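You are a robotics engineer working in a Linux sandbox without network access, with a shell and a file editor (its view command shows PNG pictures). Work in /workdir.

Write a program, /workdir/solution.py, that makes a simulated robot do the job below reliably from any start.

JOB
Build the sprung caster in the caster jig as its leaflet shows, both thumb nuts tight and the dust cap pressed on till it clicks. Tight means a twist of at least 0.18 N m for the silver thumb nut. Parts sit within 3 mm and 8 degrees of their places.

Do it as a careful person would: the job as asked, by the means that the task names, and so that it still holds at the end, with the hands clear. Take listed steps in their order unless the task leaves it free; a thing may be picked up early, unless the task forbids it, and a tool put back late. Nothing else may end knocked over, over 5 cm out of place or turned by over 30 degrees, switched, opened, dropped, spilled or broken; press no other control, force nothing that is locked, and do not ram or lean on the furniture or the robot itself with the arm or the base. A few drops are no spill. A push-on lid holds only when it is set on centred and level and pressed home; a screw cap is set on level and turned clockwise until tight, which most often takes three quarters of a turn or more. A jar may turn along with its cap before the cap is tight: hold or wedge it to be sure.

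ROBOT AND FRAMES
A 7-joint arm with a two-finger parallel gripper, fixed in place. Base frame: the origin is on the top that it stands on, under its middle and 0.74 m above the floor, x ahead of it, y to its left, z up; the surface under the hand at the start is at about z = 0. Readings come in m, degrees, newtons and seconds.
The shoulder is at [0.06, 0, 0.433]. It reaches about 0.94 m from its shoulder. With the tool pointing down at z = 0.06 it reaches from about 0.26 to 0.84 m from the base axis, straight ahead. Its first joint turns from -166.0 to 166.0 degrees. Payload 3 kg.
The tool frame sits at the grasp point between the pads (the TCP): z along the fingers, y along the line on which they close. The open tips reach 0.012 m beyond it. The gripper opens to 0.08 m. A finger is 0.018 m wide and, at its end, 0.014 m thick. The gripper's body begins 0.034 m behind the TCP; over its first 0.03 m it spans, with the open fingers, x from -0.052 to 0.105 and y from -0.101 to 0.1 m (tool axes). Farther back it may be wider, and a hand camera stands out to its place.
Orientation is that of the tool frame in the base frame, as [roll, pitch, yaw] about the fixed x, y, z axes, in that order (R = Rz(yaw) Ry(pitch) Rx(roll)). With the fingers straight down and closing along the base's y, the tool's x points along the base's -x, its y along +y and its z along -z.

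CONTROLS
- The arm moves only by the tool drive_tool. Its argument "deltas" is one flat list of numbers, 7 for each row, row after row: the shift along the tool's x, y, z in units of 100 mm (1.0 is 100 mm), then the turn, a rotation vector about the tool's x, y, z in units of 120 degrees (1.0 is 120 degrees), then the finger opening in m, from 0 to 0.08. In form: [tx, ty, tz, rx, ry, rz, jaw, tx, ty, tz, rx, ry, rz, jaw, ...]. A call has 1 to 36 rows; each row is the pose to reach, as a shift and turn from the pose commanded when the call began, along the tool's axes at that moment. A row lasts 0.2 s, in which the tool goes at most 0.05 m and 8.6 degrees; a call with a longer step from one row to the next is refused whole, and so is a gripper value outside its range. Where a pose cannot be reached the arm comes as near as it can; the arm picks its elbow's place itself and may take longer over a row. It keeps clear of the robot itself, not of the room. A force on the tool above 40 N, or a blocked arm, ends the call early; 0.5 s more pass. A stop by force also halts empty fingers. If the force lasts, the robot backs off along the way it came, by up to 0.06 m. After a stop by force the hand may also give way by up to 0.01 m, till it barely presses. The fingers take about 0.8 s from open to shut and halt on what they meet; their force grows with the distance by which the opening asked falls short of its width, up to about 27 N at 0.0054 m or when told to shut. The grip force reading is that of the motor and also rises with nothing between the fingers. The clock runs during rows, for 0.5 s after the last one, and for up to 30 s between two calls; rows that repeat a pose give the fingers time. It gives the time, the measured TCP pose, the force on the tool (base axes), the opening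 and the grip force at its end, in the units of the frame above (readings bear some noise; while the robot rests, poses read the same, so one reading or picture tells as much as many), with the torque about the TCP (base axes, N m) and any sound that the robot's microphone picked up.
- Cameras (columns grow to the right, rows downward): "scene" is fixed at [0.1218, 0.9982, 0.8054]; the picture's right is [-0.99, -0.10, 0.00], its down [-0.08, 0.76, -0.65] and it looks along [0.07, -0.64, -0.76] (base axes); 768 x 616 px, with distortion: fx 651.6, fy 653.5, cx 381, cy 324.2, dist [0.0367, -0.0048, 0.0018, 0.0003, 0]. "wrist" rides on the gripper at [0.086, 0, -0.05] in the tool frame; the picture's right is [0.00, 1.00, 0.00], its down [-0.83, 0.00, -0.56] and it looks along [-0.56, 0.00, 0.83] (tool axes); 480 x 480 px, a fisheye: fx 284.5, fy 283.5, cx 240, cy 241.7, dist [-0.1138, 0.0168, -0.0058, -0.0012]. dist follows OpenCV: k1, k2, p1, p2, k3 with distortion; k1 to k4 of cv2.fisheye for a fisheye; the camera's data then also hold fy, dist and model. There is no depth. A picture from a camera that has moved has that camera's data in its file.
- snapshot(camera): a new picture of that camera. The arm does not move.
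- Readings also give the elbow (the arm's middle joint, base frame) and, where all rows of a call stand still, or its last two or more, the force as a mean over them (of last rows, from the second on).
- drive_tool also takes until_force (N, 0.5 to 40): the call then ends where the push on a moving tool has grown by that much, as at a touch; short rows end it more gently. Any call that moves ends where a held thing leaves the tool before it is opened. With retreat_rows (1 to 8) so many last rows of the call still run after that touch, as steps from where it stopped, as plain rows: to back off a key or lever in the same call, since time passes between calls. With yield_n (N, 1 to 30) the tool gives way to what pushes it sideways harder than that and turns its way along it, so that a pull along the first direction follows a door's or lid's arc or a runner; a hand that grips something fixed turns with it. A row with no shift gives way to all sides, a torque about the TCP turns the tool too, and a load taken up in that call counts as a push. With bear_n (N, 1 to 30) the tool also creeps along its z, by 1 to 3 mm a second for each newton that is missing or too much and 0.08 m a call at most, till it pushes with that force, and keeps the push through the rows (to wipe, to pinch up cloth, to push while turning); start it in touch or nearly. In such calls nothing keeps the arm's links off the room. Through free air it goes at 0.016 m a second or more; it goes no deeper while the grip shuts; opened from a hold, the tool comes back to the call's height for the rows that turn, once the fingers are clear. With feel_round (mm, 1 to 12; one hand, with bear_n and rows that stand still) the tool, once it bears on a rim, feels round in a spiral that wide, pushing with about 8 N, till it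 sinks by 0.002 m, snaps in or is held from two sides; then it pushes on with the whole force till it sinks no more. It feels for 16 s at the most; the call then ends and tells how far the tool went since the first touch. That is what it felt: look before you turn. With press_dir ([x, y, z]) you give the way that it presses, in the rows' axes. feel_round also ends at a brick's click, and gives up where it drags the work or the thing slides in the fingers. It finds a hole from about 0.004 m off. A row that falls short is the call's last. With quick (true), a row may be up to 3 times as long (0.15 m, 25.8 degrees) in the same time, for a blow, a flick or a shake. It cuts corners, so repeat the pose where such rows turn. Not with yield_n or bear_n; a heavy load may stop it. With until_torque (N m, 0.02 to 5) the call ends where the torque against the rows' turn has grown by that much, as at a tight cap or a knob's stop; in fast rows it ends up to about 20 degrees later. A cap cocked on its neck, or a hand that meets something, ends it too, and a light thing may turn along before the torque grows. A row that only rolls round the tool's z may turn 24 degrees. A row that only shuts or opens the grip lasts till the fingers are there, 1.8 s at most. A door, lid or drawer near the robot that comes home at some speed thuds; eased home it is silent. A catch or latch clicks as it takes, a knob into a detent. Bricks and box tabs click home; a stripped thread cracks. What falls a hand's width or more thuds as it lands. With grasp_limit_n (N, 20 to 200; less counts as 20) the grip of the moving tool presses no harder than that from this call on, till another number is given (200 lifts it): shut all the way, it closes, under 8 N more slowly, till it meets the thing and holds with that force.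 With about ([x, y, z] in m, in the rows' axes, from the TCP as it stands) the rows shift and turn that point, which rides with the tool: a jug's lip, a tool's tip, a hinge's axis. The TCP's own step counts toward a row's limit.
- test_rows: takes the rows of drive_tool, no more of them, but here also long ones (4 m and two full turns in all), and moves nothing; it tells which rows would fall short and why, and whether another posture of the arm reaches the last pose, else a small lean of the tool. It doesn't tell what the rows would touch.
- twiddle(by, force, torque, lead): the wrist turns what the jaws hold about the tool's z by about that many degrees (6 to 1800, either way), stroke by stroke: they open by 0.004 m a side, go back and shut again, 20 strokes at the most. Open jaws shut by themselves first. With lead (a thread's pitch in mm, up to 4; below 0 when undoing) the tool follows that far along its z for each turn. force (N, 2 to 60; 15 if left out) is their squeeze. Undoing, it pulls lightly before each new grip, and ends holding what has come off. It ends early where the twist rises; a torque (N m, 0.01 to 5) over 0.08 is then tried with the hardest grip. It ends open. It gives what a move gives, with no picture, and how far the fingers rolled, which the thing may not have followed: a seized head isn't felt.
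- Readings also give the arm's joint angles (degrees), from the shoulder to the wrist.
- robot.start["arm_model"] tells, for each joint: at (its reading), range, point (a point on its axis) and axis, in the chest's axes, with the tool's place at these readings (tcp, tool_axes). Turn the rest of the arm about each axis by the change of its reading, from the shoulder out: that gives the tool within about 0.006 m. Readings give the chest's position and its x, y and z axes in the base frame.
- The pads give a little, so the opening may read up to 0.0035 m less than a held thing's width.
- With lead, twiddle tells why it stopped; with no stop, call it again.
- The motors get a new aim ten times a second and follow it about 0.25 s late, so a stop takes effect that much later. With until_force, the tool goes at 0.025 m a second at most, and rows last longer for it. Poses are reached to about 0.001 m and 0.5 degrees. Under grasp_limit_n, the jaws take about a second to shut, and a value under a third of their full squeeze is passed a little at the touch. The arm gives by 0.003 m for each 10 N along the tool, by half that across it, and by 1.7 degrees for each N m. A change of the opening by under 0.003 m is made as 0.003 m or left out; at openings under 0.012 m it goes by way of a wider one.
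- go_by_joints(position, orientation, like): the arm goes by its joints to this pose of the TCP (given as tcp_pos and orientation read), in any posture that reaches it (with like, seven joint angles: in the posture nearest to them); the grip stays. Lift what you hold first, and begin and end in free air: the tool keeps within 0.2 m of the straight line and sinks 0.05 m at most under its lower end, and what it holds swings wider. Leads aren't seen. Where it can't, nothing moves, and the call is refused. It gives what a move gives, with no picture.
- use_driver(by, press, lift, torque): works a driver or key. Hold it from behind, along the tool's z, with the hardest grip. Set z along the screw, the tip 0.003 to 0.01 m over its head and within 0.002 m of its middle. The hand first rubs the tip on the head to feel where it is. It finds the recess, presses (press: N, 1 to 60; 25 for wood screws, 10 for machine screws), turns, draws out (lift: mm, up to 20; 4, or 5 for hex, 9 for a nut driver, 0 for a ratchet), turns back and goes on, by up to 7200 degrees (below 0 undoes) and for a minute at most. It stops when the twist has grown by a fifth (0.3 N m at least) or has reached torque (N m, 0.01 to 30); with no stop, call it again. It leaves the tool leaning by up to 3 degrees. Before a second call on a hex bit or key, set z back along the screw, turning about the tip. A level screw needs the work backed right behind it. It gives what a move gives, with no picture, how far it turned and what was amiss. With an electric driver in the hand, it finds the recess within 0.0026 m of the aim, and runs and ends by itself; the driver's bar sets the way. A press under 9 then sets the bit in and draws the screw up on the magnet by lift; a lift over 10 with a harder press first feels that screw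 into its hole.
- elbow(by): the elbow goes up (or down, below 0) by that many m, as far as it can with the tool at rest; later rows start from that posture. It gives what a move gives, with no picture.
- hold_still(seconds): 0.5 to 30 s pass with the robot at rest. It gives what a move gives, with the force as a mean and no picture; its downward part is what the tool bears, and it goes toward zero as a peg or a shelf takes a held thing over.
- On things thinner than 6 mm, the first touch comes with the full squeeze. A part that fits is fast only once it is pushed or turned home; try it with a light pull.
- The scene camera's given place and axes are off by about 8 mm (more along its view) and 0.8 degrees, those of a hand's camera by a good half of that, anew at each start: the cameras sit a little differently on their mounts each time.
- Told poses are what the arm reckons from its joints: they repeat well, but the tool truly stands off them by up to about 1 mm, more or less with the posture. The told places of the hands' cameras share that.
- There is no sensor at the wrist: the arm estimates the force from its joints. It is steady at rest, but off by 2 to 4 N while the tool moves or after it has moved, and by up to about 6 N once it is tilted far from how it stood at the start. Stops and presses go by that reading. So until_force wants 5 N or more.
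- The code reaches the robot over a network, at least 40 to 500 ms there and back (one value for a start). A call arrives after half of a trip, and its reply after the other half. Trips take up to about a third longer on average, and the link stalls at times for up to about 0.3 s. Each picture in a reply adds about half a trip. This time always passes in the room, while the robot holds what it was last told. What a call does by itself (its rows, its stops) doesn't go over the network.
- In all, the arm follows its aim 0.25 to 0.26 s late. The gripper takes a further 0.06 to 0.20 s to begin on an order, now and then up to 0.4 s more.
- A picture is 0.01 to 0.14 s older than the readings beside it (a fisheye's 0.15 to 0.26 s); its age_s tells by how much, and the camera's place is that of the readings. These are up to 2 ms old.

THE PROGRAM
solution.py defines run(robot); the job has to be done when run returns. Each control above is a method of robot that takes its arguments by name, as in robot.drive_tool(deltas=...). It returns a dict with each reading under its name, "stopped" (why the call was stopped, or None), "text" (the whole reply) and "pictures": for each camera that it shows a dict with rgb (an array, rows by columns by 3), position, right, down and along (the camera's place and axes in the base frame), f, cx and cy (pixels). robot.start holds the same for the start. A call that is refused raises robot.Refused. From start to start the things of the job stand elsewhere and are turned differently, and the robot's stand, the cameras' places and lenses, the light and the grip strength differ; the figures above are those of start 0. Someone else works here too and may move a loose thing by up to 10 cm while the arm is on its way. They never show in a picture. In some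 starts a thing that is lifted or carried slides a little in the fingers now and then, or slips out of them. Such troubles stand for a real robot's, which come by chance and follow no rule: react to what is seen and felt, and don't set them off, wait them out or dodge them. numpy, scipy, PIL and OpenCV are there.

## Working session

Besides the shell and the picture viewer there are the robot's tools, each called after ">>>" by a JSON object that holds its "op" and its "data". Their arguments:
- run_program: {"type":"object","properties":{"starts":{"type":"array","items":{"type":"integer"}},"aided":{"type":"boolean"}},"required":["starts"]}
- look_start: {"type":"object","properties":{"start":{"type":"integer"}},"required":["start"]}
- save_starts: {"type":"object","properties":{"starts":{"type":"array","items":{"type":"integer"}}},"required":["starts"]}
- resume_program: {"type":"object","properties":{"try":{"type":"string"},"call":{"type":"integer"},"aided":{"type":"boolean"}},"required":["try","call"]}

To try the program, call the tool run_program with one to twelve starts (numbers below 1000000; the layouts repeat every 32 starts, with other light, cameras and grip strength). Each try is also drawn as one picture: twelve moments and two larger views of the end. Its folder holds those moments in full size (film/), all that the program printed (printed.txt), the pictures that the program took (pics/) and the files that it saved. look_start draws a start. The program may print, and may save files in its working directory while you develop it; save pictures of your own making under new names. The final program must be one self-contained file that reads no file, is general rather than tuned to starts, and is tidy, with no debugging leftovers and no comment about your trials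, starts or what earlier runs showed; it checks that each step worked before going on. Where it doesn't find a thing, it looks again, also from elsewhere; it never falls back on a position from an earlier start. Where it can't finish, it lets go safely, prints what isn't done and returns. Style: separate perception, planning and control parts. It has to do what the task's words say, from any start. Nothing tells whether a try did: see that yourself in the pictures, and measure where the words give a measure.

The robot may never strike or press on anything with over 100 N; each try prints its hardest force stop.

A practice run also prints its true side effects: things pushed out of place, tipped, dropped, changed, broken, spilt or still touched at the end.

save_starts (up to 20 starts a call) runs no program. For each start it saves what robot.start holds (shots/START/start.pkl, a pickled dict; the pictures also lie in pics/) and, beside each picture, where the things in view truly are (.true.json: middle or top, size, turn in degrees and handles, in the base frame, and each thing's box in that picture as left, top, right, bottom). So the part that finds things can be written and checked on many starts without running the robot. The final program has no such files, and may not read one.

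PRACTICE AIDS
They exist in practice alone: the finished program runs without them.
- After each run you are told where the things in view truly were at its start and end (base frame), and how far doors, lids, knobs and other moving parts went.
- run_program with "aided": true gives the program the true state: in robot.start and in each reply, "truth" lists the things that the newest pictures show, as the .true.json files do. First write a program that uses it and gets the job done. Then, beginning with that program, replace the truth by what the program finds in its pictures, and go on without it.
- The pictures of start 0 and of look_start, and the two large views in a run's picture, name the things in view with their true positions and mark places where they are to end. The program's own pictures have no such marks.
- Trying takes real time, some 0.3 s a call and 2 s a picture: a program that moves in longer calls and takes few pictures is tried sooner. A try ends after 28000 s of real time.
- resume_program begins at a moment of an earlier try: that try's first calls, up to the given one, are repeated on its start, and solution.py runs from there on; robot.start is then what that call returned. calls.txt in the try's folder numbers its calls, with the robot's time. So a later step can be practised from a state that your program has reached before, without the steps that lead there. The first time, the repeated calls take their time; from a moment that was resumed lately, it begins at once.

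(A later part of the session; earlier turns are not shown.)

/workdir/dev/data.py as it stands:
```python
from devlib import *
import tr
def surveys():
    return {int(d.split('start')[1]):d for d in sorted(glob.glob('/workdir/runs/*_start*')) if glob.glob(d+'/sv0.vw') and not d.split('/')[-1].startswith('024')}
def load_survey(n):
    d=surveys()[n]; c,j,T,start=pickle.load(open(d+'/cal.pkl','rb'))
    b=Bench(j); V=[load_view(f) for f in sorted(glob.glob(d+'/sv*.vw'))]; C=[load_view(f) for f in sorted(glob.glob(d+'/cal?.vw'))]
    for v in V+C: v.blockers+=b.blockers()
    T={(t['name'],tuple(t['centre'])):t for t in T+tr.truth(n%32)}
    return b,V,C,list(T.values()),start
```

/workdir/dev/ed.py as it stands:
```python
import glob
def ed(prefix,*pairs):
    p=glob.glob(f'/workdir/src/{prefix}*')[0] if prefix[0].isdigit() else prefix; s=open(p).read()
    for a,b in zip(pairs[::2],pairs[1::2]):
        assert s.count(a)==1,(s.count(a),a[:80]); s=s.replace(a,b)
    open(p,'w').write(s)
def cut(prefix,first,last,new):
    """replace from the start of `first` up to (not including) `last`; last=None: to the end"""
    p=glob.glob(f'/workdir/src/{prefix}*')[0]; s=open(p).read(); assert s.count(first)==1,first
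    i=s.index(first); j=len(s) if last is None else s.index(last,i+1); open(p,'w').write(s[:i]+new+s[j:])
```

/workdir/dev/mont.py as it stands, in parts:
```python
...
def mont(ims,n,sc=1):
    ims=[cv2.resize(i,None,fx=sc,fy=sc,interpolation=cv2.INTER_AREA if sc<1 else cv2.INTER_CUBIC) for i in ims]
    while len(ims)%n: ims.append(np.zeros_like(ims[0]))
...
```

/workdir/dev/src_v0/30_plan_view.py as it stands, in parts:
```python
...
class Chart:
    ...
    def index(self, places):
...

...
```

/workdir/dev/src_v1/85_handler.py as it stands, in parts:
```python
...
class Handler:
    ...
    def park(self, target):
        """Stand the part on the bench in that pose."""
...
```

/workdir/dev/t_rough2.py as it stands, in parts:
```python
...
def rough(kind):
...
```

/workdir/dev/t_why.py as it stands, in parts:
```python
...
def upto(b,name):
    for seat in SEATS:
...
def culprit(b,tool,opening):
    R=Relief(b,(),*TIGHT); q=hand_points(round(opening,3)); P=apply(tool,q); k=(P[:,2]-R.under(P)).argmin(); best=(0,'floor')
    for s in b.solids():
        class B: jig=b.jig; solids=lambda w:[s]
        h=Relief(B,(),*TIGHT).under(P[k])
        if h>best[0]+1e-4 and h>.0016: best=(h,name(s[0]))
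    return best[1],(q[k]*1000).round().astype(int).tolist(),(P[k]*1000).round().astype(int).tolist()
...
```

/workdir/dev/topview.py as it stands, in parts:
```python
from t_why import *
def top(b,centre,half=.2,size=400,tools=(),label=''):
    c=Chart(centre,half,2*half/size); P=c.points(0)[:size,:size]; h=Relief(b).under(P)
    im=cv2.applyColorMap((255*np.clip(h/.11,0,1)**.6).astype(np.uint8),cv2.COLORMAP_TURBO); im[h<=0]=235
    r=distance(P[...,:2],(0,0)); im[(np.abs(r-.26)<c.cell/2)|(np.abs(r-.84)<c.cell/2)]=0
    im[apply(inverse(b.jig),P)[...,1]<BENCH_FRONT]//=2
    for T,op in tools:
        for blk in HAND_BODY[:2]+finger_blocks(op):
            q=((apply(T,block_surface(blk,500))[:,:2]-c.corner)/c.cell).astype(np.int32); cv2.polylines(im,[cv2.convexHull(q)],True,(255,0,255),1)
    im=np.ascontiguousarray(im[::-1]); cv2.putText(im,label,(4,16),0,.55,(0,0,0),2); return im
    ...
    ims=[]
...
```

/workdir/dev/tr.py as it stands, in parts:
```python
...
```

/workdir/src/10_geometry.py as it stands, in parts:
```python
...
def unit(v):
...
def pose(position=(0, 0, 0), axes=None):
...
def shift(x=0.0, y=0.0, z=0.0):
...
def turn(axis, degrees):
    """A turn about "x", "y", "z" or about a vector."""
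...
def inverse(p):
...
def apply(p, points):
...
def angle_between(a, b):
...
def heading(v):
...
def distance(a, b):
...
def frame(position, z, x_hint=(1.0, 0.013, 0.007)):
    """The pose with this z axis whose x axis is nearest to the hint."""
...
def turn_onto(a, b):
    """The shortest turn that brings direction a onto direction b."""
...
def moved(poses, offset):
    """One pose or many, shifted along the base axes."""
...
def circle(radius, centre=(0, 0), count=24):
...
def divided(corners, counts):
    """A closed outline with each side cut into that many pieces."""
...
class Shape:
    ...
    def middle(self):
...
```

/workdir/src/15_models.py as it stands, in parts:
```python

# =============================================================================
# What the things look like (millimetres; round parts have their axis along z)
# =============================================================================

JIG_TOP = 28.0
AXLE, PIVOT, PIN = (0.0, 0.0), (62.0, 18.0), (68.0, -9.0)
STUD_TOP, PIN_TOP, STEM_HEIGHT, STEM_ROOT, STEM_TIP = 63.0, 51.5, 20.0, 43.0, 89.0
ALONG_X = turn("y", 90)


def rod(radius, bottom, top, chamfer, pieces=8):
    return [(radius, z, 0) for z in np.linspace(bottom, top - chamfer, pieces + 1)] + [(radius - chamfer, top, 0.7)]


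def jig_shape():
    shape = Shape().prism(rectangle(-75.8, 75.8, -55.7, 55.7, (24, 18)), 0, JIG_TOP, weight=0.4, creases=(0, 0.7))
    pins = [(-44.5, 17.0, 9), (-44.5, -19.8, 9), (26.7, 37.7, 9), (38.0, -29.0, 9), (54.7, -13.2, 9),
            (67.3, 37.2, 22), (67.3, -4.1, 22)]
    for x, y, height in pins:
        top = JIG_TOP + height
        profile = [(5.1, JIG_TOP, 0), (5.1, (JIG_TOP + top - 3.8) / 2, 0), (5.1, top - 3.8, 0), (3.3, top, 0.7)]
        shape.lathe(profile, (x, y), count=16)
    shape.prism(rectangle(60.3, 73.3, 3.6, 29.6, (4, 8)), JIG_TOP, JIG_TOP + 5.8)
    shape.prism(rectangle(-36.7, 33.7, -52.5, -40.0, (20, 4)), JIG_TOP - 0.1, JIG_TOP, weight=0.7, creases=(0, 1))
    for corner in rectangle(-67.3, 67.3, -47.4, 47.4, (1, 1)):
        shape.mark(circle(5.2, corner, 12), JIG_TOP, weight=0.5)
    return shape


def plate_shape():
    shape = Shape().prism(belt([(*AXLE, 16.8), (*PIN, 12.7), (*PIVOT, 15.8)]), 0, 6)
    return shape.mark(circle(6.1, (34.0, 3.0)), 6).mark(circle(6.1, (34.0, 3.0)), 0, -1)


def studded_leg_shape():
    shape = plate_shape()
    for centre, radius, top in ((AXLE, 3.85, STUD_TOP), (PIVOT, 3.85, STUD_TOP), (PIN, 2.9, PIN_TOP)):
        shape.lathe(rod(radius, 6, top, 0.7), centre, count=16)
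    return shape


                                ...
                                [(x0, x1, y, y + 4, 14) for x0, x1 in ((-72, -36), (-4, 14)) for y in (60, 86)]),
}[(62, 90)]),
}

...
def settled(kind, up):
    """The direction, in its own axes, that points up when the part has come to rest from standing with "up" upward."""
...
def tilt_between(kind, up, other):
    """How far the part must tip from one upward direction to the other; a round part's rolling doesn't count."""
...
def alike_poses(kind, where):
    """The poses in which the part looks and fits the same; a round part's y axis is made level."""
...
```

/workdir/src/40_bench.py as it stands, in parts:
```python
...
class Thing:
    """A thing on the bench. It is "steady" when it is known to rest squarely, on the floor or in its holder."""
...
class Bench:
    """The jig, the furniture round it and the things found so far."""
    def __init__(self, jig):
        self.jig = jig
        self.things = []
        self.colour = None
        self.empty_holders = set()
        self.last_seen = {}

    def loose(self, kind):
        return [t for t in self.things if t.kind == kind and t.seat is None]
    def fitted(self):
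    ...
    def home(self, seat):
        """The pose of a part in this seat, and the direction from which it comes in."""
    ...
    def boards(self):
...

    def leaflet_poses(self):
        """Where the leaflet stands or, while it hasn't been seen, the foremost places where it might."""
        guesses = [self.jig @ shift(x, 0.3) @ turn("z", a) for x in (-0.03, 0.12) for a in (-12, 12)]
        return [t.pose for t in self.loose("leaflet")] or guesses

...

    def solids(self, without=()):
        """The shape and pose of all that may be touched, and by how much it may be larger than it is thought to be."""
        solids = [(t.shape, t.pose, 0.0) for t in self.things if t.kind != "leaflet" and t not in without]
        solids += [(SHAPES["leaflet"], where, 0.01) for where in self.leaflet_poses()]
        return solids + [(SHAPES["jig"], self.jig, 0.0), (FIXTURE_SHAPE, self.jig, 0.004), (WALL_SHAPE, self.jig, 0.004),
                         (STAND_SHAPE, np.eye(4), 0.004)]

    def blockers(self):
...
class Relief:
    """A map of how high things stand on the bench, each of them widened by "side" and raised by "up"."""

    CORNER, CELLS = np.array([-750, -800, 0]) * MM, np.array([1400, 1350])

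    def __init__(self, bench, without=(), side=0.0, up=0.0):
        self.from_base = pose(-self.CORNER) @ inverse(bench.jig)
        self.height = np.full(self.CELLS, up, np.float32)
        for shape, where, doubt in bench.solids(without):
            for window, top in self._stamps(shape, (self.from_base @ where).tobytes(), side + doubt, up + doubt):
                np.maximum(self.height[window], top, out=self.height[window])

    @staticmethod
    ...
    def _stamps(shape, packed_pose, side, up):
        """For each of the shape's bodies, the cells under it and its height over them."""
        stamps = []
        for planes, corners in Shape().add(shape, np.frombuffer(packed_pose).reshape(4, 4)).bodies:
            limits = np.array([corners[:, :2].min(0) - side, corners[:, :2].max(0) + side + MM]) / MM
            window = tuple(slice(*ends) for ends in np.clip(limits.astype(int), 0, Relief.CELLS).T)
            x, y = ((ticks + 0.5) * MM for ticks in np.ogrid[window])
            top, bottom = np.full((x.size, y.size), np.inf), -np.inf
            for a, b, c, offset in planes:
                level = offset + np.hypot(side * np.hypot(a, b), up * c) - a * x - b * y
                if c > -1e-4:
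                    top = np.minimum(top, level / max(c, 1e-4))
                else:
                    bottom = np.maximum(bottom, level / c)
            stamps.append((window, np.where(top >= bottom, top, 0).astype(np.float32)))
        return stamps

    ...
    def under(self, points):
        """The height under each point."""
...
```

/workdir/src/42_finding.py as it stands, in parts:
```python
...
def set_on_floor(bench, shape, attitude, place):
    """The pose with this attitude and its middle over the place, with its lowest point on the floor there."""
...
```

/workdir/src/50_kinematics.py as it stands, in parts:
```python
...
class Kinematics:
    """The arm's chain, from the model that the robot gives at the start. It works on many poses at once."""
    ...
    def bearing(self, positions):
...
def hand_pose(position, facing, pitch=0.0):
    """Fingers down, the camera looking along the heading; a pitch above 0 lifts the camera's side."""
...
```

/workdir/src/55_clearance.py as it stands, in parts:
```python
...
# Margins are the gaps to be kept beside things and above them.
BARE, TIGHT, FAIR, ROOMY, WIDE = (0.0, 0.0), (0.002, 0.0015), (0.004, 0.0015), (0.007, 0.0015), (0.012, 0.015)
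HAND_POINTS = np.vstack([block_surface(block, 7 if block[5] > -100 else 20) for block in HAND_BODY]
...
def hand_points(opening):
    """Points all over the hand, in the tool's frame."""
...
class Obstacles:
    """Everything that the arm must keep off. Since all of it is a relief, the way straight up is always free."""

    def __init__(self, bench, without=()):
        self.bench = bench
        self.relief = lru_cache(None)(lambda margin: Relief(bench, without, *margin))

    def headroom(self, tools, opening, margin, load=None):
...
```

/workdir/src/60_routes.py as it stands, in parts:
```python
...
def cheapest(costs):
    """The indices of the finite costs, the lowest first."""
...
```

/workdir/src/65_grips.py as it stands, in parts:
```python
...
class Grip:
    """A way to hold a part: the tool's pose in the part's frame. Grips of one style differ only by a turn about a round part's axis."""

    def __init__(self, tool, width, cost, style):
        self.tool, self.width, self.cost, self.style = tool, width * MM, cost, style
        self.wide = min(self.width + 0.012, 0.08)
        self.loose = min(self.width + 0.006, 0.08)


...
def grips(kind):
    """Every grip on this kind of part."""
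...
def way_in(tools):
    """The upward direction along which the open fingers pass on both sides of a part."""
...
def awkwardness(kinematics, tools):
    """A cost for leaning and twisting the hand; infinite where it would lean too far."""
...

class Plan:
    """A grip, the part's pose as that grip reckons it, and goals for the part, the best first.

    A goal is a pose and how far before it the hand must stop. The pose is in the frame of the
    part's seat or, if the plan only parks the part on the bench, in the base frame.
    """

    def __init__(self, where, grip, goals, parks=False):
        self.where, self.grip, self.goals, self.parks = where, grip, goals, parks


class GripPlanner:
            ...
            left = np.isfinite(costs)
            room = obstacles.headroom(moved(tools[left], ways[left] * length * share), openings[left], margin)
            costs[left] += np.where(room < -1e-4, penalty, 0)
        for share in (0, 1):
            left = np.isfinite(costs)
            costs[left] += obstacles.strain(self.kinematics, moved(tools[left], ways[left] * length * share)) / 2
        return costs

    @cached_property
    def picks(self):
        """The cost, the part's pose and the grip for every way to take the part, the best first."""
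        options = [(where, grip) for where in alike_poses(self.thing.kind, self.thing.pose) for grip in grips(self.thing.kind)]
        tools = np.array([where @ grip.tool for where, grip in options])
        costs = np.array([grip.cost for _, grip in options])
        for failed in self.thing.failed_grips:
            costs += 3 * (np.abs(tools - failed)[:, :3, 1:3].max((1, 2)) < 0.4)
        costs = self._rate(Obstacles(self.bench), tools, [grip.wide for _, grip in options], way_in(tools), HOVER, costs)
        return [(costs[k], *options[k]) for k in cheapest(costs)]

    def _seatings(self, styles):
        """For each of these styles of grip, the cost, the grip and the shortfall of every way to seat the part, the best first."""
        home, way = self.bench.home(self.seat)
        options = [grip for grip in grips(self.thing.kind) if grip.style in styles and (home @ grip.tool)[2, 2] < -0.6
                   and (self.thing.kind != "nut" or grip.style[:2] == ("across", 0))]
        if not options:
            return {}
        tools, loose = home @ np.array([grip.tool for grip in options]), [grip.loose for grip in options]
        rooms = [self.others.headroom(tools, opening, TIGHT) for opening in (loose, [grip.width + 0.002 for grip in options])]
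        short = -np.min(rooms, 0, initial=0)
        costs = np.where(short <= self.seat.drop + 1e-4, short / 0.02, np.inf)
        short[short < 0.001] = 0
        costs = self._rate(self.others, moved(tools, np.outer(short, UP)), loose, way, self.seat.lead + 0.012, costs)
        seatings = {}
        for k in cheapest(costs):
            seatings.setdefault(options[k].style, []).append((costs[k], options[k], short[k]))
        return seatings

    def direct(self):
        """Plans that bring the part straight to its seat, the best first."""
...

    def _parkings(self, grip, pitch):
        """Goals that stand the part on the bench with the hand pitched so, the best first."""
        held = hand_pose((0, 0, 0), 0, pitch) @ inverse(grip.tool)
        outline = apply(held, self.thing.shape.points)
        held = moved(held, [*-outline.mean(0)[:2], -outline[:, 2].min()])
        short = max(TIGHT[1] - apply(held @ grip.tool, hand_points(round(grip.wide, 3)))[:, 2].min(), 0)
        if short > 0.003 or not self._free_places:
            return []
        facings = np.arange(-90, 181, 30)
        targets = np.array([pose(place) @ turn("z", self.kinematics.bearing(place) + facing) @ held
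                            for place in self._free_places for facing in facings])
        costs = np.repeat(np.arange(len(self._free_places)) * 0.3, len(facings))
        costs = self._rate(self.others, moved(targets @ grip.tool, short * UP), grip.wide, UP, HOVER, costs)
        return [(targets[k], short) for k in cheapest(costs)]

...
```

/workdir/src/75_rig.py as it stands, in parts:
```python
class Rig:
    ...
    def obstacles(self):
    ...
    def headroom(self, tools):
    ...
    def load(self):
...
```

```bash
cd /workdir/dev; cat > e1.py <<'EOF'
from ed import *
ed('15','}[(62, 90)]),\n}','}')
ed('40','''    def solids(self, without=()):
        """The shape and pose of all that may be touched, and by how much it may be larger than it is thought to be."""
        solids = [(t.shape, t.pose, 0.0) for t in self.things if t.kind != "leaflet" and t not in without]
        solids += [(SHAPES["leaflet"], where, 0.01) for where in self.leaflet_poses()]
        return solids + [(SHAPES["jig"], self.jig, 0.0), (FIXTURE_SHAPE, self.jig, 0.004), (WALL_SHAPE, self.jig, 0.004),
                         (STAND_SHAPE, np.eye(4), 0.004)]
''','''    def solids(self, without=()):
        """The shape and pose of all that may be touched, and by how much it may be larger than it is thought to be."""
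        solids = [(t.shape, t.pose, 0.0) for t in self.things if t.kind != "leaflet" and t not in without]
        solids += [(SHAPES["leaflet"], where, 0.01) for where in self.leaflet_poses()]
        return solids + [(SHAPES["jig"], self.jig, 0.0), (FIXTURE_SHAPE, self.jig, 0.002), (WALL_SHAPE, self.jig, 0.004),
                         (STAND_SHAPE, np.eye(4), 0.004)]
''','''    def leaflet_poses(self):''','''    def riders(self, board):
        """The parts that lie on this board."""
        size = board.shape.points.max(0)[:2]
        parts = [t for t in self.things if t.seat is None and t.kind not in (*KIT, "leaflet")]
        return [t for t in parts if (np.abs(apply(inverse(board.pose), t.middle)[:2]) < size).all()]

    def foreseen(self, seat):
        """The bench as it will be when it is this seat's turn, but with the loose parts still where they are."""
        future = Bench(self.jig)
        future.things = list(self.things)
        for earlier in SEATS[len(self.fitted()):SEATS.index(seat)]:
            part = Thing(earlier.kind, future.home(earlier)[0])
            part.seat = earlier
            future.things.append(part)
        return future

    def leaflet_poses(self):''','''    def __init__(self, bench, without=(), side=0.0, up=0.0):
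        self.from_base = pose(-self.CORNER) @ inverse(bench.jig)
        self.height = np.full(self.CELLS, up, np.float32)
        for shape, where, doubt in bench.solids(without):
            for window, top in self._stamps(shape, (self.from_base @ where).tobytes(), side + doubt, up + doubt):
                np.maximum(self.height[window], top, out=self.height[window])
''','''    def __init__(self, jig, solids, side=0.0, up=0.0, ceiling=np.inf):
        self.from_base = pose(-self.CORNER) @ inverse(jig)
        self.height = np.full(self.CELLS, up, np.float32)
        for shape, where, doubt in solids:
            for window, lowest, top in self._stamps(shape, (self.from_base @ where).tobytes(), side + doubt, up + doubt):
                if lowest < ceiling:
                    np.maximum(self.height[window], top, out=self.height[window])
''','''    """A map of how high things stand on the bench, each of them widened by "side" and raised by "up"."""''',
'''    """A map of how high things stand on the bench, each widened by "side" and raised by "up"; what hangs above the ceiling is left out."""''',
'''        """For each of the shape's bodies, the cells under it and its height over them."""''',
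'''        """For each of the shape's bodies: the cells under it, how low it reaches and its height over those cells."""''',
'stamps.append((window, np.where(','stamps.append((window, corners[:, 2].min(), np.where(',
'''        self.last_seen = {}
''','''        self.last_seen = {}
        self.hauled_from = {}
''')
ed('55','''    def __init__(self, bench, without=()):
        self.bench = bench
        self.relief = lru_cache(None)(lambda margin: Relief(bench, without, *margin))
''','''    def __init__(self, bench, without=(), only=None):
        self.bench = bench
        self.solids = bench.solids(without) if only is None else [(t.shape, t.pose, 0.0) for t in only]
        self.relief = lru_cache(None)(lambda margin: Relief(bench.jig, self.solids, *margin))
''')
cut('65','class Plan:','    @cached_property\n    def picks','''def rate_approach(kinematics, obstacles, tools, openings, costs, ways=None, length=HOVER):
    """Add to the costs of these poses, which the hand comes to from that far along their ways; infinite where it can't."""
    costs = costs + awkwardness(kinematics, tools)
    openings = np.broadcast_to(openings, len(tools))
    ways = length * (way_in(tools) if ways is None else np.broadcast_to(ways, (len(tools), 3)))
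    trials = [(TIGHT, share, np.inf) for share in (0, 0.2, 0.45, 0.7, 1)] + [(FAIR, 0, 2.0), (ROOMY, 0, 0.6)]
    for margin, share, penalty in trials:
        left = np.isfinite(costs)
        room = obstacles.headroom(moved(tools[left], ways[left] * share), openings[left], margin)
        costs[left] += np.where(room < -1e-4, penalty, 0)
    for share in (0, 1):
        left = np.isfinite(costs)
        costs[left] += obstacles.strain(kinematics, moved(tools[left], ways[left] * share)) / 2
    return costs


class RoughGrips:
    """Grips by the very edges of the pads, with the hand askew, which still do to fetch a round part out of a corner."""

    def __init__(self, kinematics, obstacles, thing):
        self.kinematics, self.obstacles, self.thing = kinematics, obstacles, thing
        self.width = ROUND_GRIPS[thing.kind][0]
        corners = thing.shape.corners()
        widest = corners[np.hypot(corners[:, 0], corners[:, 1]) > (self.width / 2 - 1) * MM, 2]
        self.band = np.arange(widest.min(), widest.max(), 0.5 * MM)

    def _tools(self, trials):
        """A trial is the hand's facing, pitch and roll, and the x and z of the part's middle in the tool's frame."""
        tools = np.tile(pose(self.thing.middle), (len(trials), 1, 1))
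        tools[:, :3, :3] = Rotation.from_euler("ZYX", trials[:, :3], degrees=True).as_matrix() @ hand_pose((0, 0, 0), 0)[:3, :3]
        return moved(tools, -tools[:, :3, 0] * trials[:, 3:4] - tools[:, :3, 2] * trials[:, 4:5])

    def _purchase(self, tools):
        """How long a line each pad has on the part's side, the shorter of the two, and how far askew they meet it."""
        axis, closing = self.thing.pose[:3, 2], tools[:, :3, 1]
        side = unit(closing - np.outer(closing @ axis, axis)) * self.width * MM / 2
        lines = apply(self.thing.pose, np.outer(self.band, UP)) + np.stack([side, -side], 1)[:, :, None]
        x, _, z = np.einsum("nsbj,njk->knsb", lines - tools[:, None, None, :3, 3], tools[:, :3, :3])
        on_pad = (np.abs(x) < 0.007) & (-0.005 < z) & (z < 0.0115)
        return on_pad.sum(2).min(1) * 0.5 * MM, np.abs(90 - angle_between(closing, axis))

    def _opening(self, skew):
        return np.minimum(self.width * MM + 0.008 + 0.003 * np.round(skew / 15), 0.08)

    def _rate(self, trials):
        """The trials' costs, and by how much the hand would have to be higher."""
        tools = self._tools(trials)
        purchase, skew = self._purchase(tools)
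        costs = awkwardness(self.kinematics, tools) / 2 + skew / 10 + 0.015 / np.clip(purchase, 1e-9, 0.008)
        costs[(purchase < 0.003) | (skew > 30)] = np.inf
        lack = np.zeros(len(tools))
        for margin, height in ((CLOSE, 0), (CLOSE, 0.02), (CLOSE, HOVER), (TIGHT, 0), (FAIR, 0)):
            left = np.isfinite(costs) & (lack < 0.02)
            poses = moved(tools[left], way_in(tools[left]) * height)
            shortfall = np.maximum(-self.obstacles.headroom(poses, self._opening(skew[left]), margin), 0)
            if margin == CLOSE:
                lack[left] = np.maximum(lack[left], shortfall)
            else:
                costs[left] += shortfall > 0
        for height in (0, HOVER):
            left = np.isfinite(costs) & (lack < 0.02)
            costs[left] += self.obstacles.strain(self.kinematics, moved(tools[left], way_in(tools[left]) * height)) / 2
        return np.where(lack < 0.02, costs + 2 * lack / MM, np.inf), lack

    def search(self):
        """The best grips that a few rounds of random trials turn up."""
        random = np.random.default_rng(len(self.thing.failed_grips))
        low, high = np.array([[0, -60, -30, -0.012, 0], [360, 60, 30, 0.012, 0.01 + self.thing.shape.radius]])
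        trials = random.uniform(low, high, (40000, 5))
        for spread in (0.04, 0.03, 0.02, 0.01, 0.01):
            best = trials[cheapest(self._rate(trials)[0])[:60]]
            if len(best) == 0:
                return []
            trials = np.vstack([best, np.repeat(best, 30, 0) + random.normal(0, spread, (30 * len(best), 5)) * (high - low)])
        costs, lack = self._rate(trials)
        tools = self._tools(trials[cheapest(np.where(lack > 0, np.inf, costs))[::20]])
        return [Grip(inverse(self.thing.pose) @ tool, self.width, 0, "rough", opening)
                for tool, opening in zip(tools, self._opening(self._purchase(tools)[1]))]


class Plan:
    """A grip, the part's pose as that grip reckons it, and goals for the part, the best first.

    A goal is a pose and how far before it the hand must stop. The pose is in the frame of the
    part's seat or, if the plan only parks the part on the bench, in the base frame.
    """

    def __init__(self, where, grip, goals, parks=False):
        self.where, self.grip, self.goals, self.parks = where, grip, goals, parks


class GripPlanner:
    """Plans the moving of one part to its seat, by way of a free place on the bench if need be."""

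    def __init__(self, kinematics, bench, thing, seat, ignoring=()):
        self.kinematics, self.bench, self.thing, self.seat = kinematics, bench, thing, seat
        self.everything, self.others = Obstacles(bench, ignoring), Obstacles(bench, (thing, *ignoring))

''')
ed('65','''        costs = self._rate(Obstacles(self.bench), tools, [grip.wide for _, grip in options], way_in(tools), HOVER, costs)''',
'''        costs = rate_approach(self.kinematics, self.everything, tools, [grip.wide for _, grip in options], costs)''',
'''        costs = self._rate(self.others, moved(tools, np.outer(short, UP)), loose, way, self.seat.lead + 0.012, costs)''',
'''        tools = moved(tools, np.outer(short, UP))
        costs = rate_approach(self.kinematics, self.others, tools, loose, costs, way, self.seat.lead + 0.012)''',
'''    def __init__(self, tool, width, cost, style):
        self.tool, self.width, self.cost, self.style = tool, width * MM, cost, style
        self.wide = min(self.width + 0.012, 0.08)
''','''    def __init__(self, tool, width, cost, style, wide=None):
        self.tool, self.width, self.cost, self.style = tool, width * MM, cost, style
        self.wide = wide or min(self.width + 0.012, 0.08)
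''')
cut('65','    def _parkings(self',None,'''    def _parkings(self, grip, held):
        """Goals that stand the part on the bench tilted as it is in the pose "held", the best first."""
        held = turn("z", -heading(-(held @ grip.tool)[:3, 0])) @ held
        outline = apply(held, self.thing.shape.points)
        held = moved(held, [*-outline.mean(0)[:2], -outline[:, 2].min()])
        short = max(TIGHT[1] - apply(held @ grip.tool, hand_points(round(grip.wide, 3)))[:, 2].min(), 0)
        if short > 0.003 or not self._free_places:
            return []
        facings = np.arange(-90, 181, 30)
        targets = np.array([pose(place) @ turn("z", self.kinematics.bearing(place) + facing) @ held
                            for place in self._free_places for facing in facings])
        costs = np.repeat(np.arange(len(self._free_places)) * 0.3, len(facings))
        costs = rate_approach(self.kinematics, self.others, moved(targets @ grip.tool, short * UP), grip.wide, costs, UP)
        return [(targets[k], short) for k in cheapest(costs)]

    def _tilts(self, grip):
        """Poses of the held part for setting it down, each with a cost for how it would topple and come to lie."""
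        wanted, options = self.bench.home(self.seat)[0][2, :3], []
        for pitch in range(-50, 71, 10):
            held = hand_pose((0, 0, 0), 0, pitch) @ inverse(grip.tool)
            rest = settled(self.thing.kind, held[2, :3])
            amiss, fall = (tilt_between(self.thing.kind, rest, other) for other in (wanted, held[2, :3]))
            options.append((amiss / 10 + fall / 8 + abs(pitch) / 60, held))
        return sorted(options, key=lambda option: option[0])

    def by_parking(self):
        """Plans that set the part down again, within easy reach and as near to the right way up as can be."""
        best_of_style = {grip.style: (cost, where, grip) for cost, where, grip in reversed(self.picks)}
        options = [(cost + more, where, grip, held) for cost, where, grip in best_of_style.values()
                   for more, held in self._tilts(grip)]
        for _, where, grip, held in sorted(options, key=lambda option: option[0]):
            goals = self._parkings(grip, held)
            if goals:
                yield Plan(where, grip, goals, parks=True)

    def by_rough_grip(self):
        """Plans that take the part as best they can and set it down in the open, tilted as it now is."""
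        where = self.thing.pose
        for grip in RoughGrips(self.kinematics, self.others, self.thing).search() if self.thing.kind in ROUND else []:
            goals = self._parkings(grip, where)
            if goals:
                yield Plan(where, grip, goals, parks=True)

    def resting_places(self, grip):
        """Goals for setting down the part that is held so."""
        return next(filter(None, (self._parkings(grip, held) for _, held in self._tilts(grip))), [])
''')
ed('55','''BARE, TIGHT, FAIR, ROOMY, WIDE = (0.0, 0.0), (0.002, 0.0015), (0.004, 0.0015), (0.007, 0.0015), (0.012, 0.015)''',
'''BARE, CLOSE, TIGHT = (0.0, 0.0), (0.0005, 0.0005), (0.002, 0.0015)
FAIR, ROOMY, WIDE = (0.004, 0.0015), (0.007, 0.0015), (0.012, 0.015)''')
open('../src/67_hauls.py','w').write('''

# =============================================================================
# Planning: pulling a kitting board to where a part on it can be reached, and back
# =============================================================================

class Haul:
    """The grip on a board's peg or rail, and the board's motions (in the base frame) that follow from the hand's shifts."""

    def __init__(self, grip, shifts, motions):
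        self.grip, self.shifts, self.motions = grip, shifts, motions


class HaulPlanner:
    """A rail holds the board's heading. About a peg it swivels, and swings after the hand like a trailer."""

    STEP, MOST_STEPS, MOST_TURN, FRICTION_RADIUS = 0.015, 10, 20, 0.119

    def __init__(self, kinematics, bench, board):
        self.kinematics, self.bench, self.board = kinematics, bench, board
        self.cargo = [board] + bench.riders(board)
        self.others = Obstacles(bench, self.cargo)
        self.origin = bench.hauled_from.get(board.kind, board.pose)
        points = [apply(t.pose, t.shape.points) for t in self.cargo[1:]]
        edge = np.column_stack([divided(board.shape.bodies[0][1][:96:24, :2], [60]), np.zeros(240)])
        self.outline = np.vstack([apply(board.pose, edge)] + [p[::5] for p in points])
        self.ground = Relief(bench.jig, self.others.solids, 0.004, 0, self.outline[:, 2].max() + 0.003)

    def _handles(self):
        """For each peg and rail that the hand can take: its place, the best grips and their costs, and how it steers the board."""
        pegs = [((*peg, 12), 12, range(0, 360, 15), True) for peg in PEGS[self.board.kind]]
        rails = [((x, y, 12), 8, (0, 180), False) for x in RAILS[self.board.kind] for y in (-95, -55)]
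        for spot, width, closings, swivels in pegs + rails:
            options = [Grip(moved(hand_pose(np.array(spot) * MM, closing - 90, pitch) @ shift(z=-0.012),
                                  UP * 0.0093 * abs(np.sin(np.radians(pitch)))), width, 0, "handle")
                       for closing in closings for pitch in (0, -15, 15, -25, 25)]
            tools = self.board.pose @ np.array([grip.tool for grip in options])
            costs = rate_approach(self.kinematics, Obstacles(self.bench), tools, options[0].wide, 0.0)
            best = cheapest(costs)[:12]
            lever = np.hypot(*spot[:2]) * MM
            if len(best):
                steering = 1 / (lever + self.FRICTION_RADIUS ** 2 / lever) if swivels else 0.0
                yield apply(self.board.pose, np.array(spot) * MM), [options[k] for k in best], costs[best], steering

    @staticmethod
    def _motions(handle, states):
        """A state is the handle's shift in x and y and the board's turn about it (radians)."""
        motions = np.tile(np.eye(4), (len(states), 1, 1))
        motions[:, :3, :3] = Rotation.from_rotvec(np.outer(states[:, 2], UP)).as_matrix()
        return moved(motions, handle + states * [1, 1, 0] - motions[:, :3, :3] @ handle)

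    def _hits(self, motions):
        points = self.outline @ motions[:, :3, :3].transpose(0, 2, 1) + motions[:, None, :3, 3]
        return (self.ground.under(points) > 0).sum(1)

    def strayed(self, motions):
        """How far the board would be from where it first lay, and by how many degrees it would be turned."""
        poses = inverse(self.origin) @ motions @ self.board.pose
        return np.linalg.norm(poses[..., :3, 3], axis=-1), np.abs(heading(poses[..., :3, 0]))

    def _ways(self, handle, tools, opening, steering):
        """Ever longer clear ways as rows of states, and for each of them which of the tool poses can follow it."""
        ways, usable, seen = np.zeros((1, 1, 3)), np.ones((1, len(tools)), bool), set()
        hits, steps = self._hits(np.eye(4)[None]), circle(self.STEP, count=16)
        for _ in range(self.MOST_STEPS):
            parent = np.repeat(np.arange(len(ways)), len(steps))
            step, states = np.tile(steps, (len(ways), 1)), ways[parent, -1]
            lever = unit(self._motions(handle, states)[:, :2, :2] @ (handle - self.board.pose[:3, 3])[:2])
            states = states + np.column_stack([step, steering * (lever[:, 0] * step[:, 1] - lever[:, 1] * step[:, 0])])
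            motions = self._motions(handle, states)
            new_hits = self._hits(motions)
            cells = [tuple(cell) for cell in np.round(states / [0.008, 0.008, 0.05])]
            free = np.flatnonzero((new_hits <= hits[parent]) & (self.strayed(motions)[1] < self.MOST_TURN))
            fresh = np.array(list({cells[k]: k for k in free if cells[k] not in seen}.values()), int)
            seen.update(cells[k] for k in fresh)
            hands = moved(np.broadcast_to(tools, (len(fresh), *tools.shape)), states[fresh, None] * [1, 1, 0])
            usable = usable[parent[fresh]] & (self.others.headroom(hands, opening, FAIR) > 0).reshape(-1, len(tools))
            fresh, usable = fresh[usable.any(1)], usable[usable.any(1)]
            if len(fresh) == 0:
                return
            ways, hits = np.concatenate([ways[parent[fresh]], states[fresh, None]], 1), new_hits[fresh]
            yield ways, usable

    def _hauls(self, rate):
        """Hauls, the best first; rate gives a cost for each of the board's motions."""
        options = []
        for handle, grips_, grip_costs, steering in self._handles():
            tools = self.board.pose @ np.array([grip.tool for grip in grips_])
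            for ways, usable in self._ways(handle, tools, grips_[0].wide, steering):
                effort = 0.3 * ways.shape[1]
                if options and effort + grip_costs[0] / 2 > min(option[0] for option in options):
                    break
                costs = rate(self._motions(handle, ways[:, -1]))[:, None] + np.where(usable, grip_costs / 2 + effort, np.inf)
                rows, columns = np.unravel_index(cheapest(costs.ravel())[:60], costs.shape)
                strain = self.others.strain(self.kinematics, moved(tools[columns], ways[rows, -1] * [1, 1, 0]))
                options += [(costs[r, c] + more / 2, Haul(grips_[c], ways[r] * [1, 1, 0], self._motions(handle, ways[r])))
                            for r, c, more in zip(rows, columns, strain) if np.isfinite(more)]
        return [haul for _, haul in sorted(options, key=lambda option: option[0])]

    def uncovering(self, thing):
        """Hauls after which the hand can take this part off the board."""
        options = [(where @ grip.tool, grip) for where in alike_poses(thing.kind, thing.pose) for grip in grips(thing.kind)]
        tools, wide = np.array([tool for tool, _ in options]), np.array([grip.wide for _, grip in options])
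        free = np.flatnonzero(angle_between(tools[:, :3, 2], -UP) < 42)
        free = free[Obstacles(self.bench, only=self.cargo).headroom(tools[free], wide[free], TIGHT) > -1e-4]
        free = free[np.argsort([options[k][1].cost for k in free], kind="stable")]
        free = free[np.unique(np.round(tools[free, :3, :3].reshape(-1, 9) * 2.5), axis=0, return_index=True)[1]]

        def rate(motions):
            costs = rate_approach(self.kinematics, self.others, (motions[:, None] @ tools[free]).reshape(-1, 4, 4),
                                  np.tile(wide[free], len(motions)), 0.0)
            return costs.reshape(len(motions), -1).min(1, initial=np.inf)

        return self._hauls(rate)

    def returning(self):
        """Hauls that bring the board nearer to where it first lay."""
        def rate(motions):
            costs, now = (gap / 0.01 + angle / 8 for gap, angle in (self.strayed(motions), self.strayed(np.eye(4))))
            return np.where(costs < now - 0.5, costs, np.inf)

        return self._hauls(rate)
''')
EOF
python e1.py; cat > t_plan.py <<'EOF'
from data import *
BS=pickle.load(open('/workdir/dev/benches.pkl','rb'))
def bench_for(s):
    start=pickle.load(open(f'/workdir/shots/{s}/start.pkl','rb')); J,things=BS[s]; b=Bench(J)
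    for k,P in things:
        if not any(t.kind==k and distance(t.pose[:3,3],P[:3,3])<.01 for t in b.things): b.things.append(Thing(k,P))
    if not b.loose('leaflet'): b.things.append(Thing('leaflet',J@shift(.05,.40)))
    return b,Kinematics(start)
def sty(g): return 'rough' if g.style=='rough' else f"{g.style[0] if g.style[0]=='endways' else ''}p{g.style[1]}d{g.style[2]}"+('1stud' if g.width<.01 else '')
def do_haul(b,H,h):
    b.hauled_from.setdefault(H.board.kind,H.board.pose); M=h.motions[-1]; g,a=H.strayed(M)
    for t in H.cargo: t.pose=M@t.pose
    return f"haul(w{h.grip.width*1000:.0f} {(h.shifts[-1,:2]*1000).round()} n{len(h.shifts)-1} off{g*1000:.0f}/{a:.0f})"
def do_park(b,th,p):
    T=p.goals[0][0]; th.pose=T@turn_onto(settled(th.kind,T[2,:3]),T[2,:3]); th.pose=set_on_floor(b,th.shape,pose(axes=th.pose[:3,:3]),th.middle)
    if p.grip.style=='rough':
        W=p.where@p.grip.tool; R=RoughGrips(None,None,Thing(th.kind,p.where)); pu,sk=R._purchase(W[None])
        return f'rough(lean{angle_between(W[:3,2],-UP):.0f} purchase{pu[0]*1000:.1f} skew{sk[0]:.0f})'
    return f'park({sty(p.grip)},t{angle_between(T[:3,2],UP):.0f})'
if __name__=='__main__':
  for s in [int(a) for a in sys.argv[1:]] or range(32):
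    b,kin=bench_for(s); out=[]; t0=time.time()
    for seat in SEATS[1:]:
        for th in b.loose(seat.kind):
            if distance(th.middle,b.jig[:3,3])<.2 and not GripPlanner(kin,b.foreseen(seat),th,seat).picks:
                p=next(GripPlanner(kin,b,th,seat).by_parking(),None)
                if p: out.append(f'early {th.kind} '+do_park(b,th,p))
    for seat in SEATS:
        th=b.loose(seat.kind)[0]; note=''
        for k in range(5):
            P=GripPlanner(kin,b,th,seat); d=next(P.direct(),None)
            if d:
                g=d.grip; c=next(c for c,w,gg in P.picks if gg is g and w is d.where)
                if note or c>3.2 or angle_between((d.where@g.tool)[:3,2],-UP)>25: out.append(f'{seat.name}:{note}{sty(g)} c{c:.1f}')
                break
            p=next(P.by_parking(),None)
            if p is None:
                t1=time.time(); H=[HaulPlanner(kin,b,B) for B in b.boards() if th in b.riders(B)]; hs=H and H[0].uncovering(th)
                if hs: note+=do_haul(b,H[0],hs[0])+f'{time.time()-t1:.0f}s '; continue
                p=next(P.by_rough_grip(),None); note+=f'{time.time()-t1:.0f}s'
            if p is None: out.append(f'{seat.name}:{note}**NONE{len(P.picks)}** at {th.middle.round(3)}'); break
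            note+=do_park(b,th,p)
        else: out.append(f'{seat.name}:{note}**LOOP**')
        th.pose=b.home(seat)[0]; th.seat=seat
    for B in b.boards():
        H=HaulPlanner(kin,b,B)
        if H.strayed(np.eye(4))[0]>.035: t1=time.time(); hs=H.returning(); out.append('back '+(do_haul(b,H,hs[0]) if hs else '**NONE**')+f'{time.time()-t1:.0f}s')
    print(s,'; '.join(out),f'{time.time()-t0:.0f}s',flush=True)
EOF
(timeout 550 python t_plan.py 11 17 18 21 23 24 27 30 > p1.txt 2>&1 &); timeout 550 python t_plan.py 0 1 3 4 8 9 16 19 22 26; sleep 20; cat p1.txt
```

```text
0 early nut park(p0d5,t0); studded leg:p0d0 c3.6; plain leg:p-10d6 c4.6; dust cap:p100d3 c3.8 8s
1 wheel:p-30d5 c3.4; plain leg:p-10d6 c4.0; axle nut:park(p20d7,t0)p0d5 c0.6; pivot nut:3srough(lean43 purchase5.5 skew5)park(p-30d5,t0)p0d5 c0.6 11s
3 axle nut:3srough(lean44 purchase5.0 skew2)p0d5 c0.6; pivot nut:park(p60d7,t10)p0d5 c0.6 10s
4 early nut park(p180d9,t180); pivot nut:park(p180d9,t180)park(p180d9,t180)park(p180d9,t180)park(p180d9,t180)park(p180d9,t180)**LOOP** 6s
8 studded leg:p20d01stud c6.2; crown:park(p-20d5,t0)p0d5 c0.7; plain leg:p-30d10.6 c3.3; dust cap:5srough(lean23 purchase8.5 skew0)p-90d3 c0.7 10s
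9 pivot nut:3srough(lean6 purchase7.5 skew1)p0d5 c0.6; barrel:park(endwaysp90d3,t90)p80d3 c1.8; dust cap:park(endwaysp-90d6,t90)p90d3 c1.1 9s
16 early nut park(p0d7,t0); upper bearing:park(p-10d10,t0)p0d10 c0.9; plain leg:p40d8 c6.0 7s
19 bumper:5srough(lean32 purchase8.0 skew5)p0d6 c0.9 10s
22 dust cap:haul(w8 [-59.   6.] n4 off59/0)6s p100d3 c1.8; back haul(w8 [60.  0.] n4 off6/0)1s 11s
26 crown:park(p-10d5,t0)p0d5 c0.6; bumper:park(p70d6,t10)p0d6 c0.9; axle nut:park(p40d9,t0)p0d5 c0.6; dust cap:haul(w8 [-46.  38.] n4 off59/0)13s p100d3 c1.9; back haul(w8 [ 46. -38.] n4 off0/0)1s 20s
11 studded leg:p0d01stud c4.8; plain leg:haul(w12 [44. 56.] n6 off45/15)1s p-10d6 c4.0; back haul(w12 [-47. -60.] n6 off2/1)1s 10s
17 studded leg:p-10d0 c4.6; crown:park(p30d5,t0)p0d5 c0.6; plain leg:haul(w12 [62. 70.] n7 off62/19)1s p-10d6 c4.1; axle nut:3srough(lean40 purchase4.5 skew6)p0d5 c0.6; back haul(w12 [-59. -67.] n6 off4/0)1s 10s
18 studded leg:p0d0 c5.1; bumper:park(p70d9,t10)p0d6 c0.9; plain leg:haul(w12 [21. 21.] n2 off20/7)1s p0d10.6 c1.6 8s
21 crown:park(p40d5,t0)p0d5 c0.6; plain leg:haul(w12 [-97. -89.] n9 off122/14)1s p-10d10.6 c4.6; barrel:haul(w8 [-29.  -6.] n2 off145/14)2s park(endwaysp90d3,t90)p80d3 c1.8; dust cap:park(p-100d3,t90)p-90d3 c0.6; back haul(w12 [103.  80.] n9 off29/1)1s 10s
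23 studded leg:p0d0 c4.1; upper bearing:park(p-20d10,t0)p0d10 c0.9; plain leg:haul(w12 [103. -49.] n8 off97/18)1s p0d10.6 c1.8; back haul(w12 [-99.  52.] n8 off3/2)1s 7s
24 early nut park(p0d5,t0); plain leg:0s**NONE0** at [ 0.204 -0.099  0.021]; pivot nut:3srough(lean8 purchase8.0 skew8)park(p-30d5,t0)p0d5 c0.6 10s
27 crown:park(p0d0,t0)p0d5 c0.6; plain leg:1s**NONE0** at [0.194 0.11  0.021] 7s
30 crown:park(p40d5,t0)p0d5 c0.6; plain leg:1s**NONE0** at [0.17  0.207 0.021]; axle nut:park(p10d5,t0)p0d5 c0.6 7s
```

```bash
cd /workdir/dev; sed -i 's/h=Relief(b).under(P)/h=Relief(b.jig,b.solids()).under(P)/' topview.py; python - <<'EOF'
import re
s=open('t_why.py').read()
s=s.replace("R=Relief(b,(),*TIGHT)","R=Relief(b.jig,b.solids(),*TIGHT)").replace("        class B: jig=b.jig; solids=lambda w:[s]\n","").replace("Relief(B,(),*TIGHT)","Relief(b.jig,[s],*TIGHT)")
open('t_why.py','w').write(s)
EOF
cat > a.py <<'EOF'
from topview import *
ims=[]
for s in (24,27,30,21,23,17):
    b,kin=bench_for(s); th,seat=upto(b,'plain leg'); B=b.loose('narrow board')[0]; H=HaulPlanner(kin,b,B)
    ims.append(top(b,B.middle,.3,450,(),str(s)))
    for hd,g,c,st in H._handles():
        tools=B.pose@np.array([x.tool for x in g]); W=list(H._ways(hd,tools,g[0].wide,st))
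        print(s,hd.round(3),c.round(1),[len(w) for w,u in W],'hits',H._hits(np.eye(4)[None]))
        for w,u in W:
            for p in w[:,-1]: q=(hd[:2]+p[:2]-B.middle[:2]+.3)/.6*450; cv2.circle(ims[-1],(int(q[0]),450-int(q[1])),1,(255,0,255),-1)
cv2.imwrite('v.png',mont(ims,3))
EOF
python a.py
```

```text
24 [ 0.285 -0.249  0.012] [1.  1.1 2.3 2.4 3.2 4.2 4.4 5.3] [7, 18, 24, 35, 39, 46, 15, 11, 17, 15] hits [6]
27 [0.339 0.021 0.012] [0.6 0.6 0.7 0.7 0.8 0.8 0.9 0.9 0.9 0.9 1.  1. ] [16, 48, 52, 89, 89, 86, 68, 42, 27, 27] hits [0]
30 [0.323 0.133 0.012] [0.7 0.8 0.9 0.9 1.  1.  1.2 1.5 1.6 2.2 2.3 2.6] [16, 57, 67, 69, 46, 28, 9, 2] hits [0]
21 [ 0.15  -0.32   0.012] [0.6 0.7 0.7 0.7 0.8 0.8 0.8 0.9 0.9 1.  1.  1. ] [8, 29, 49, 60, 50, 51, 38, 35, 19, 10] hits [5]
23 [ 0.304 -0.177  0.012] [0.6 0.7 0.7 0.7 0.8 0.8 0.8 0.9 0.9 1.  1.  1. ] [16, 53, 58, 70, 72, 72, 45, 31, 36, 55] hits [0]
17 [0.379 0.055 0.012] [0.7 0.7 0.8 0.9 1.  1.  1.5 2.3 2.3 2.3 2.3 3. ] [16, 61, 82, 96, 93, 104, 70, 44, 38, 40] hits [0]
```

View /workdir/dev/v.png

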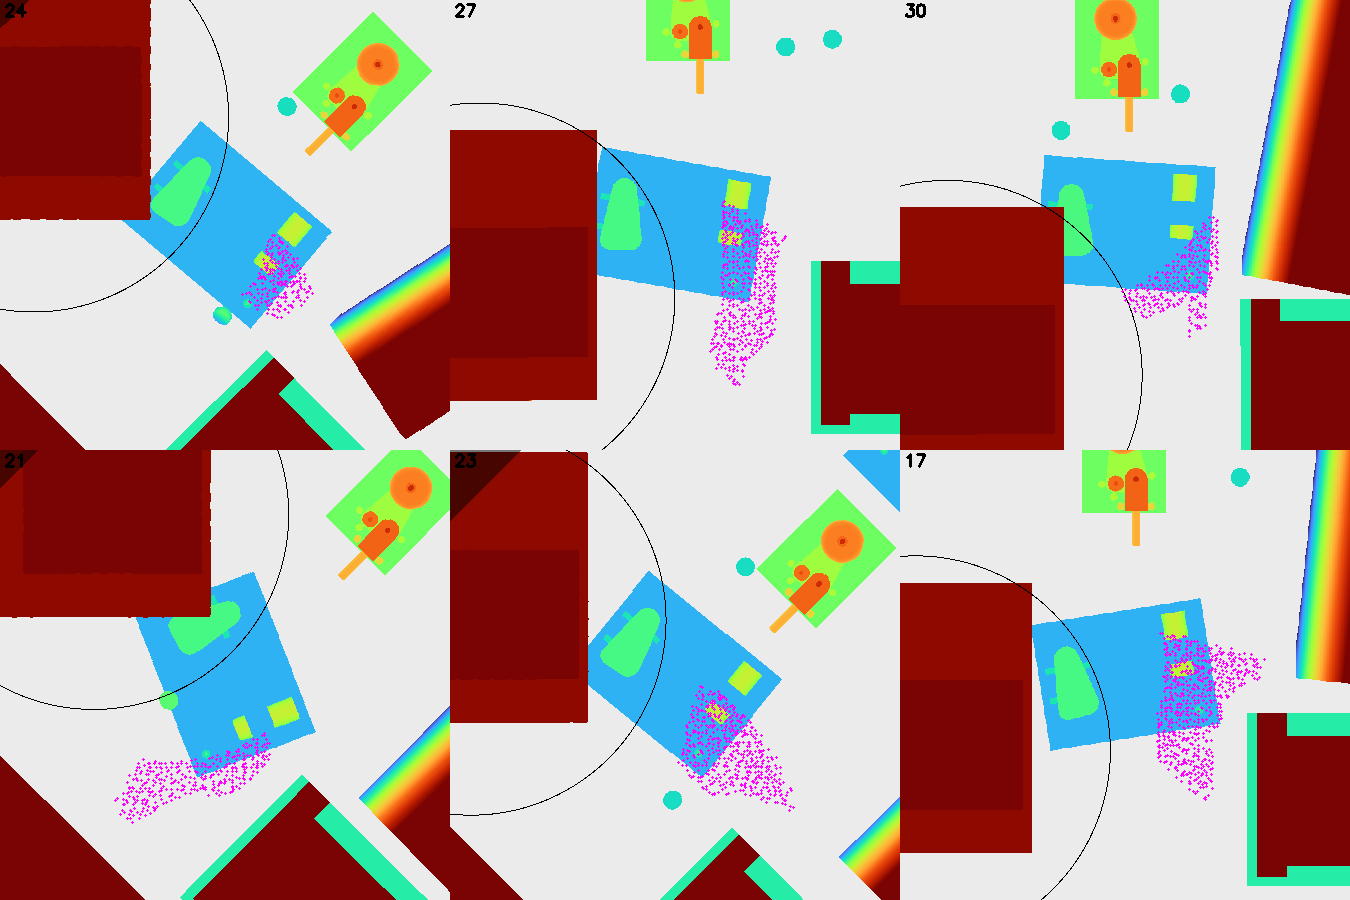

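```bash
cd /workdir/dev; cat > a.py <<'EOF'
from topview import *
HaulPlanner.MOST_TURN=60; HaulPlanner.MOST_STEPS=16
for s in (24,27,30,21,23,17,11):
  for nonuts in (0,1):
    b,kin=bench_for(s); th,seat=upto(b,'plain leg'); B=b.loose('narrow board')[0]
    if nonuts: b.things=[t for t in b.things if t.kind!='nut']
    H=HaulPlanner(kin,b,B); t0=time.time(); hs=H.uncovering(th)
    print(s,nonuts,apply(inverse(b.jig),b.loose('leaflet')[0].pose[:3,3]).round(3),len(hs),hs and do_haul(b,H,hs[0]),[round(c,1) for c,_,_ in GripPlanner(kin,b,th,seat).picks[:1]],f'{time.time()-t0:.0f}s',flush=True)
    if hs: break
EOF
python a.py
```

```text
24 0 [0.066 0.349 0.   ] 26 haul(w12 [130.  42.] n10 off82/30) [np.float64(2.0)] 1s
27 0 [ 0.05  0.4  -0.  ] 382 haul(w12 [108.  86.] n10 off89/30) [np.float64(1.8)] 3s
30 0 [0.115 0.311 0.   ] 0 [] [] 1s
30 1 [0.115 0.311 0.   ] 306 haul(w12 [-33.  64.] n5 off66/7) [np.float64(3.3)] 2s
21 0 [0.094 0.35  0.   ] 68 haul(w12 [-97. -89.] n9 off122/14) [np.float64(4.6)] 2s
23 0 [ 0.05  0.4  -0.  ] 486 haul(w12 [103. -49.] n8 off97/18) [np.float64(1.8)] 3s
17 0 [ 0.088  0.357 -0.   ] 426 haul(w12 [69. 77.] n7 off69/22) [np.float64(3.9)] 2s
11 0 [ 0.05  0.4  -0.  ] 377 haul(w12 [44. 56.] n6 off45/15) [np.float64(3.9)] 2s
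```

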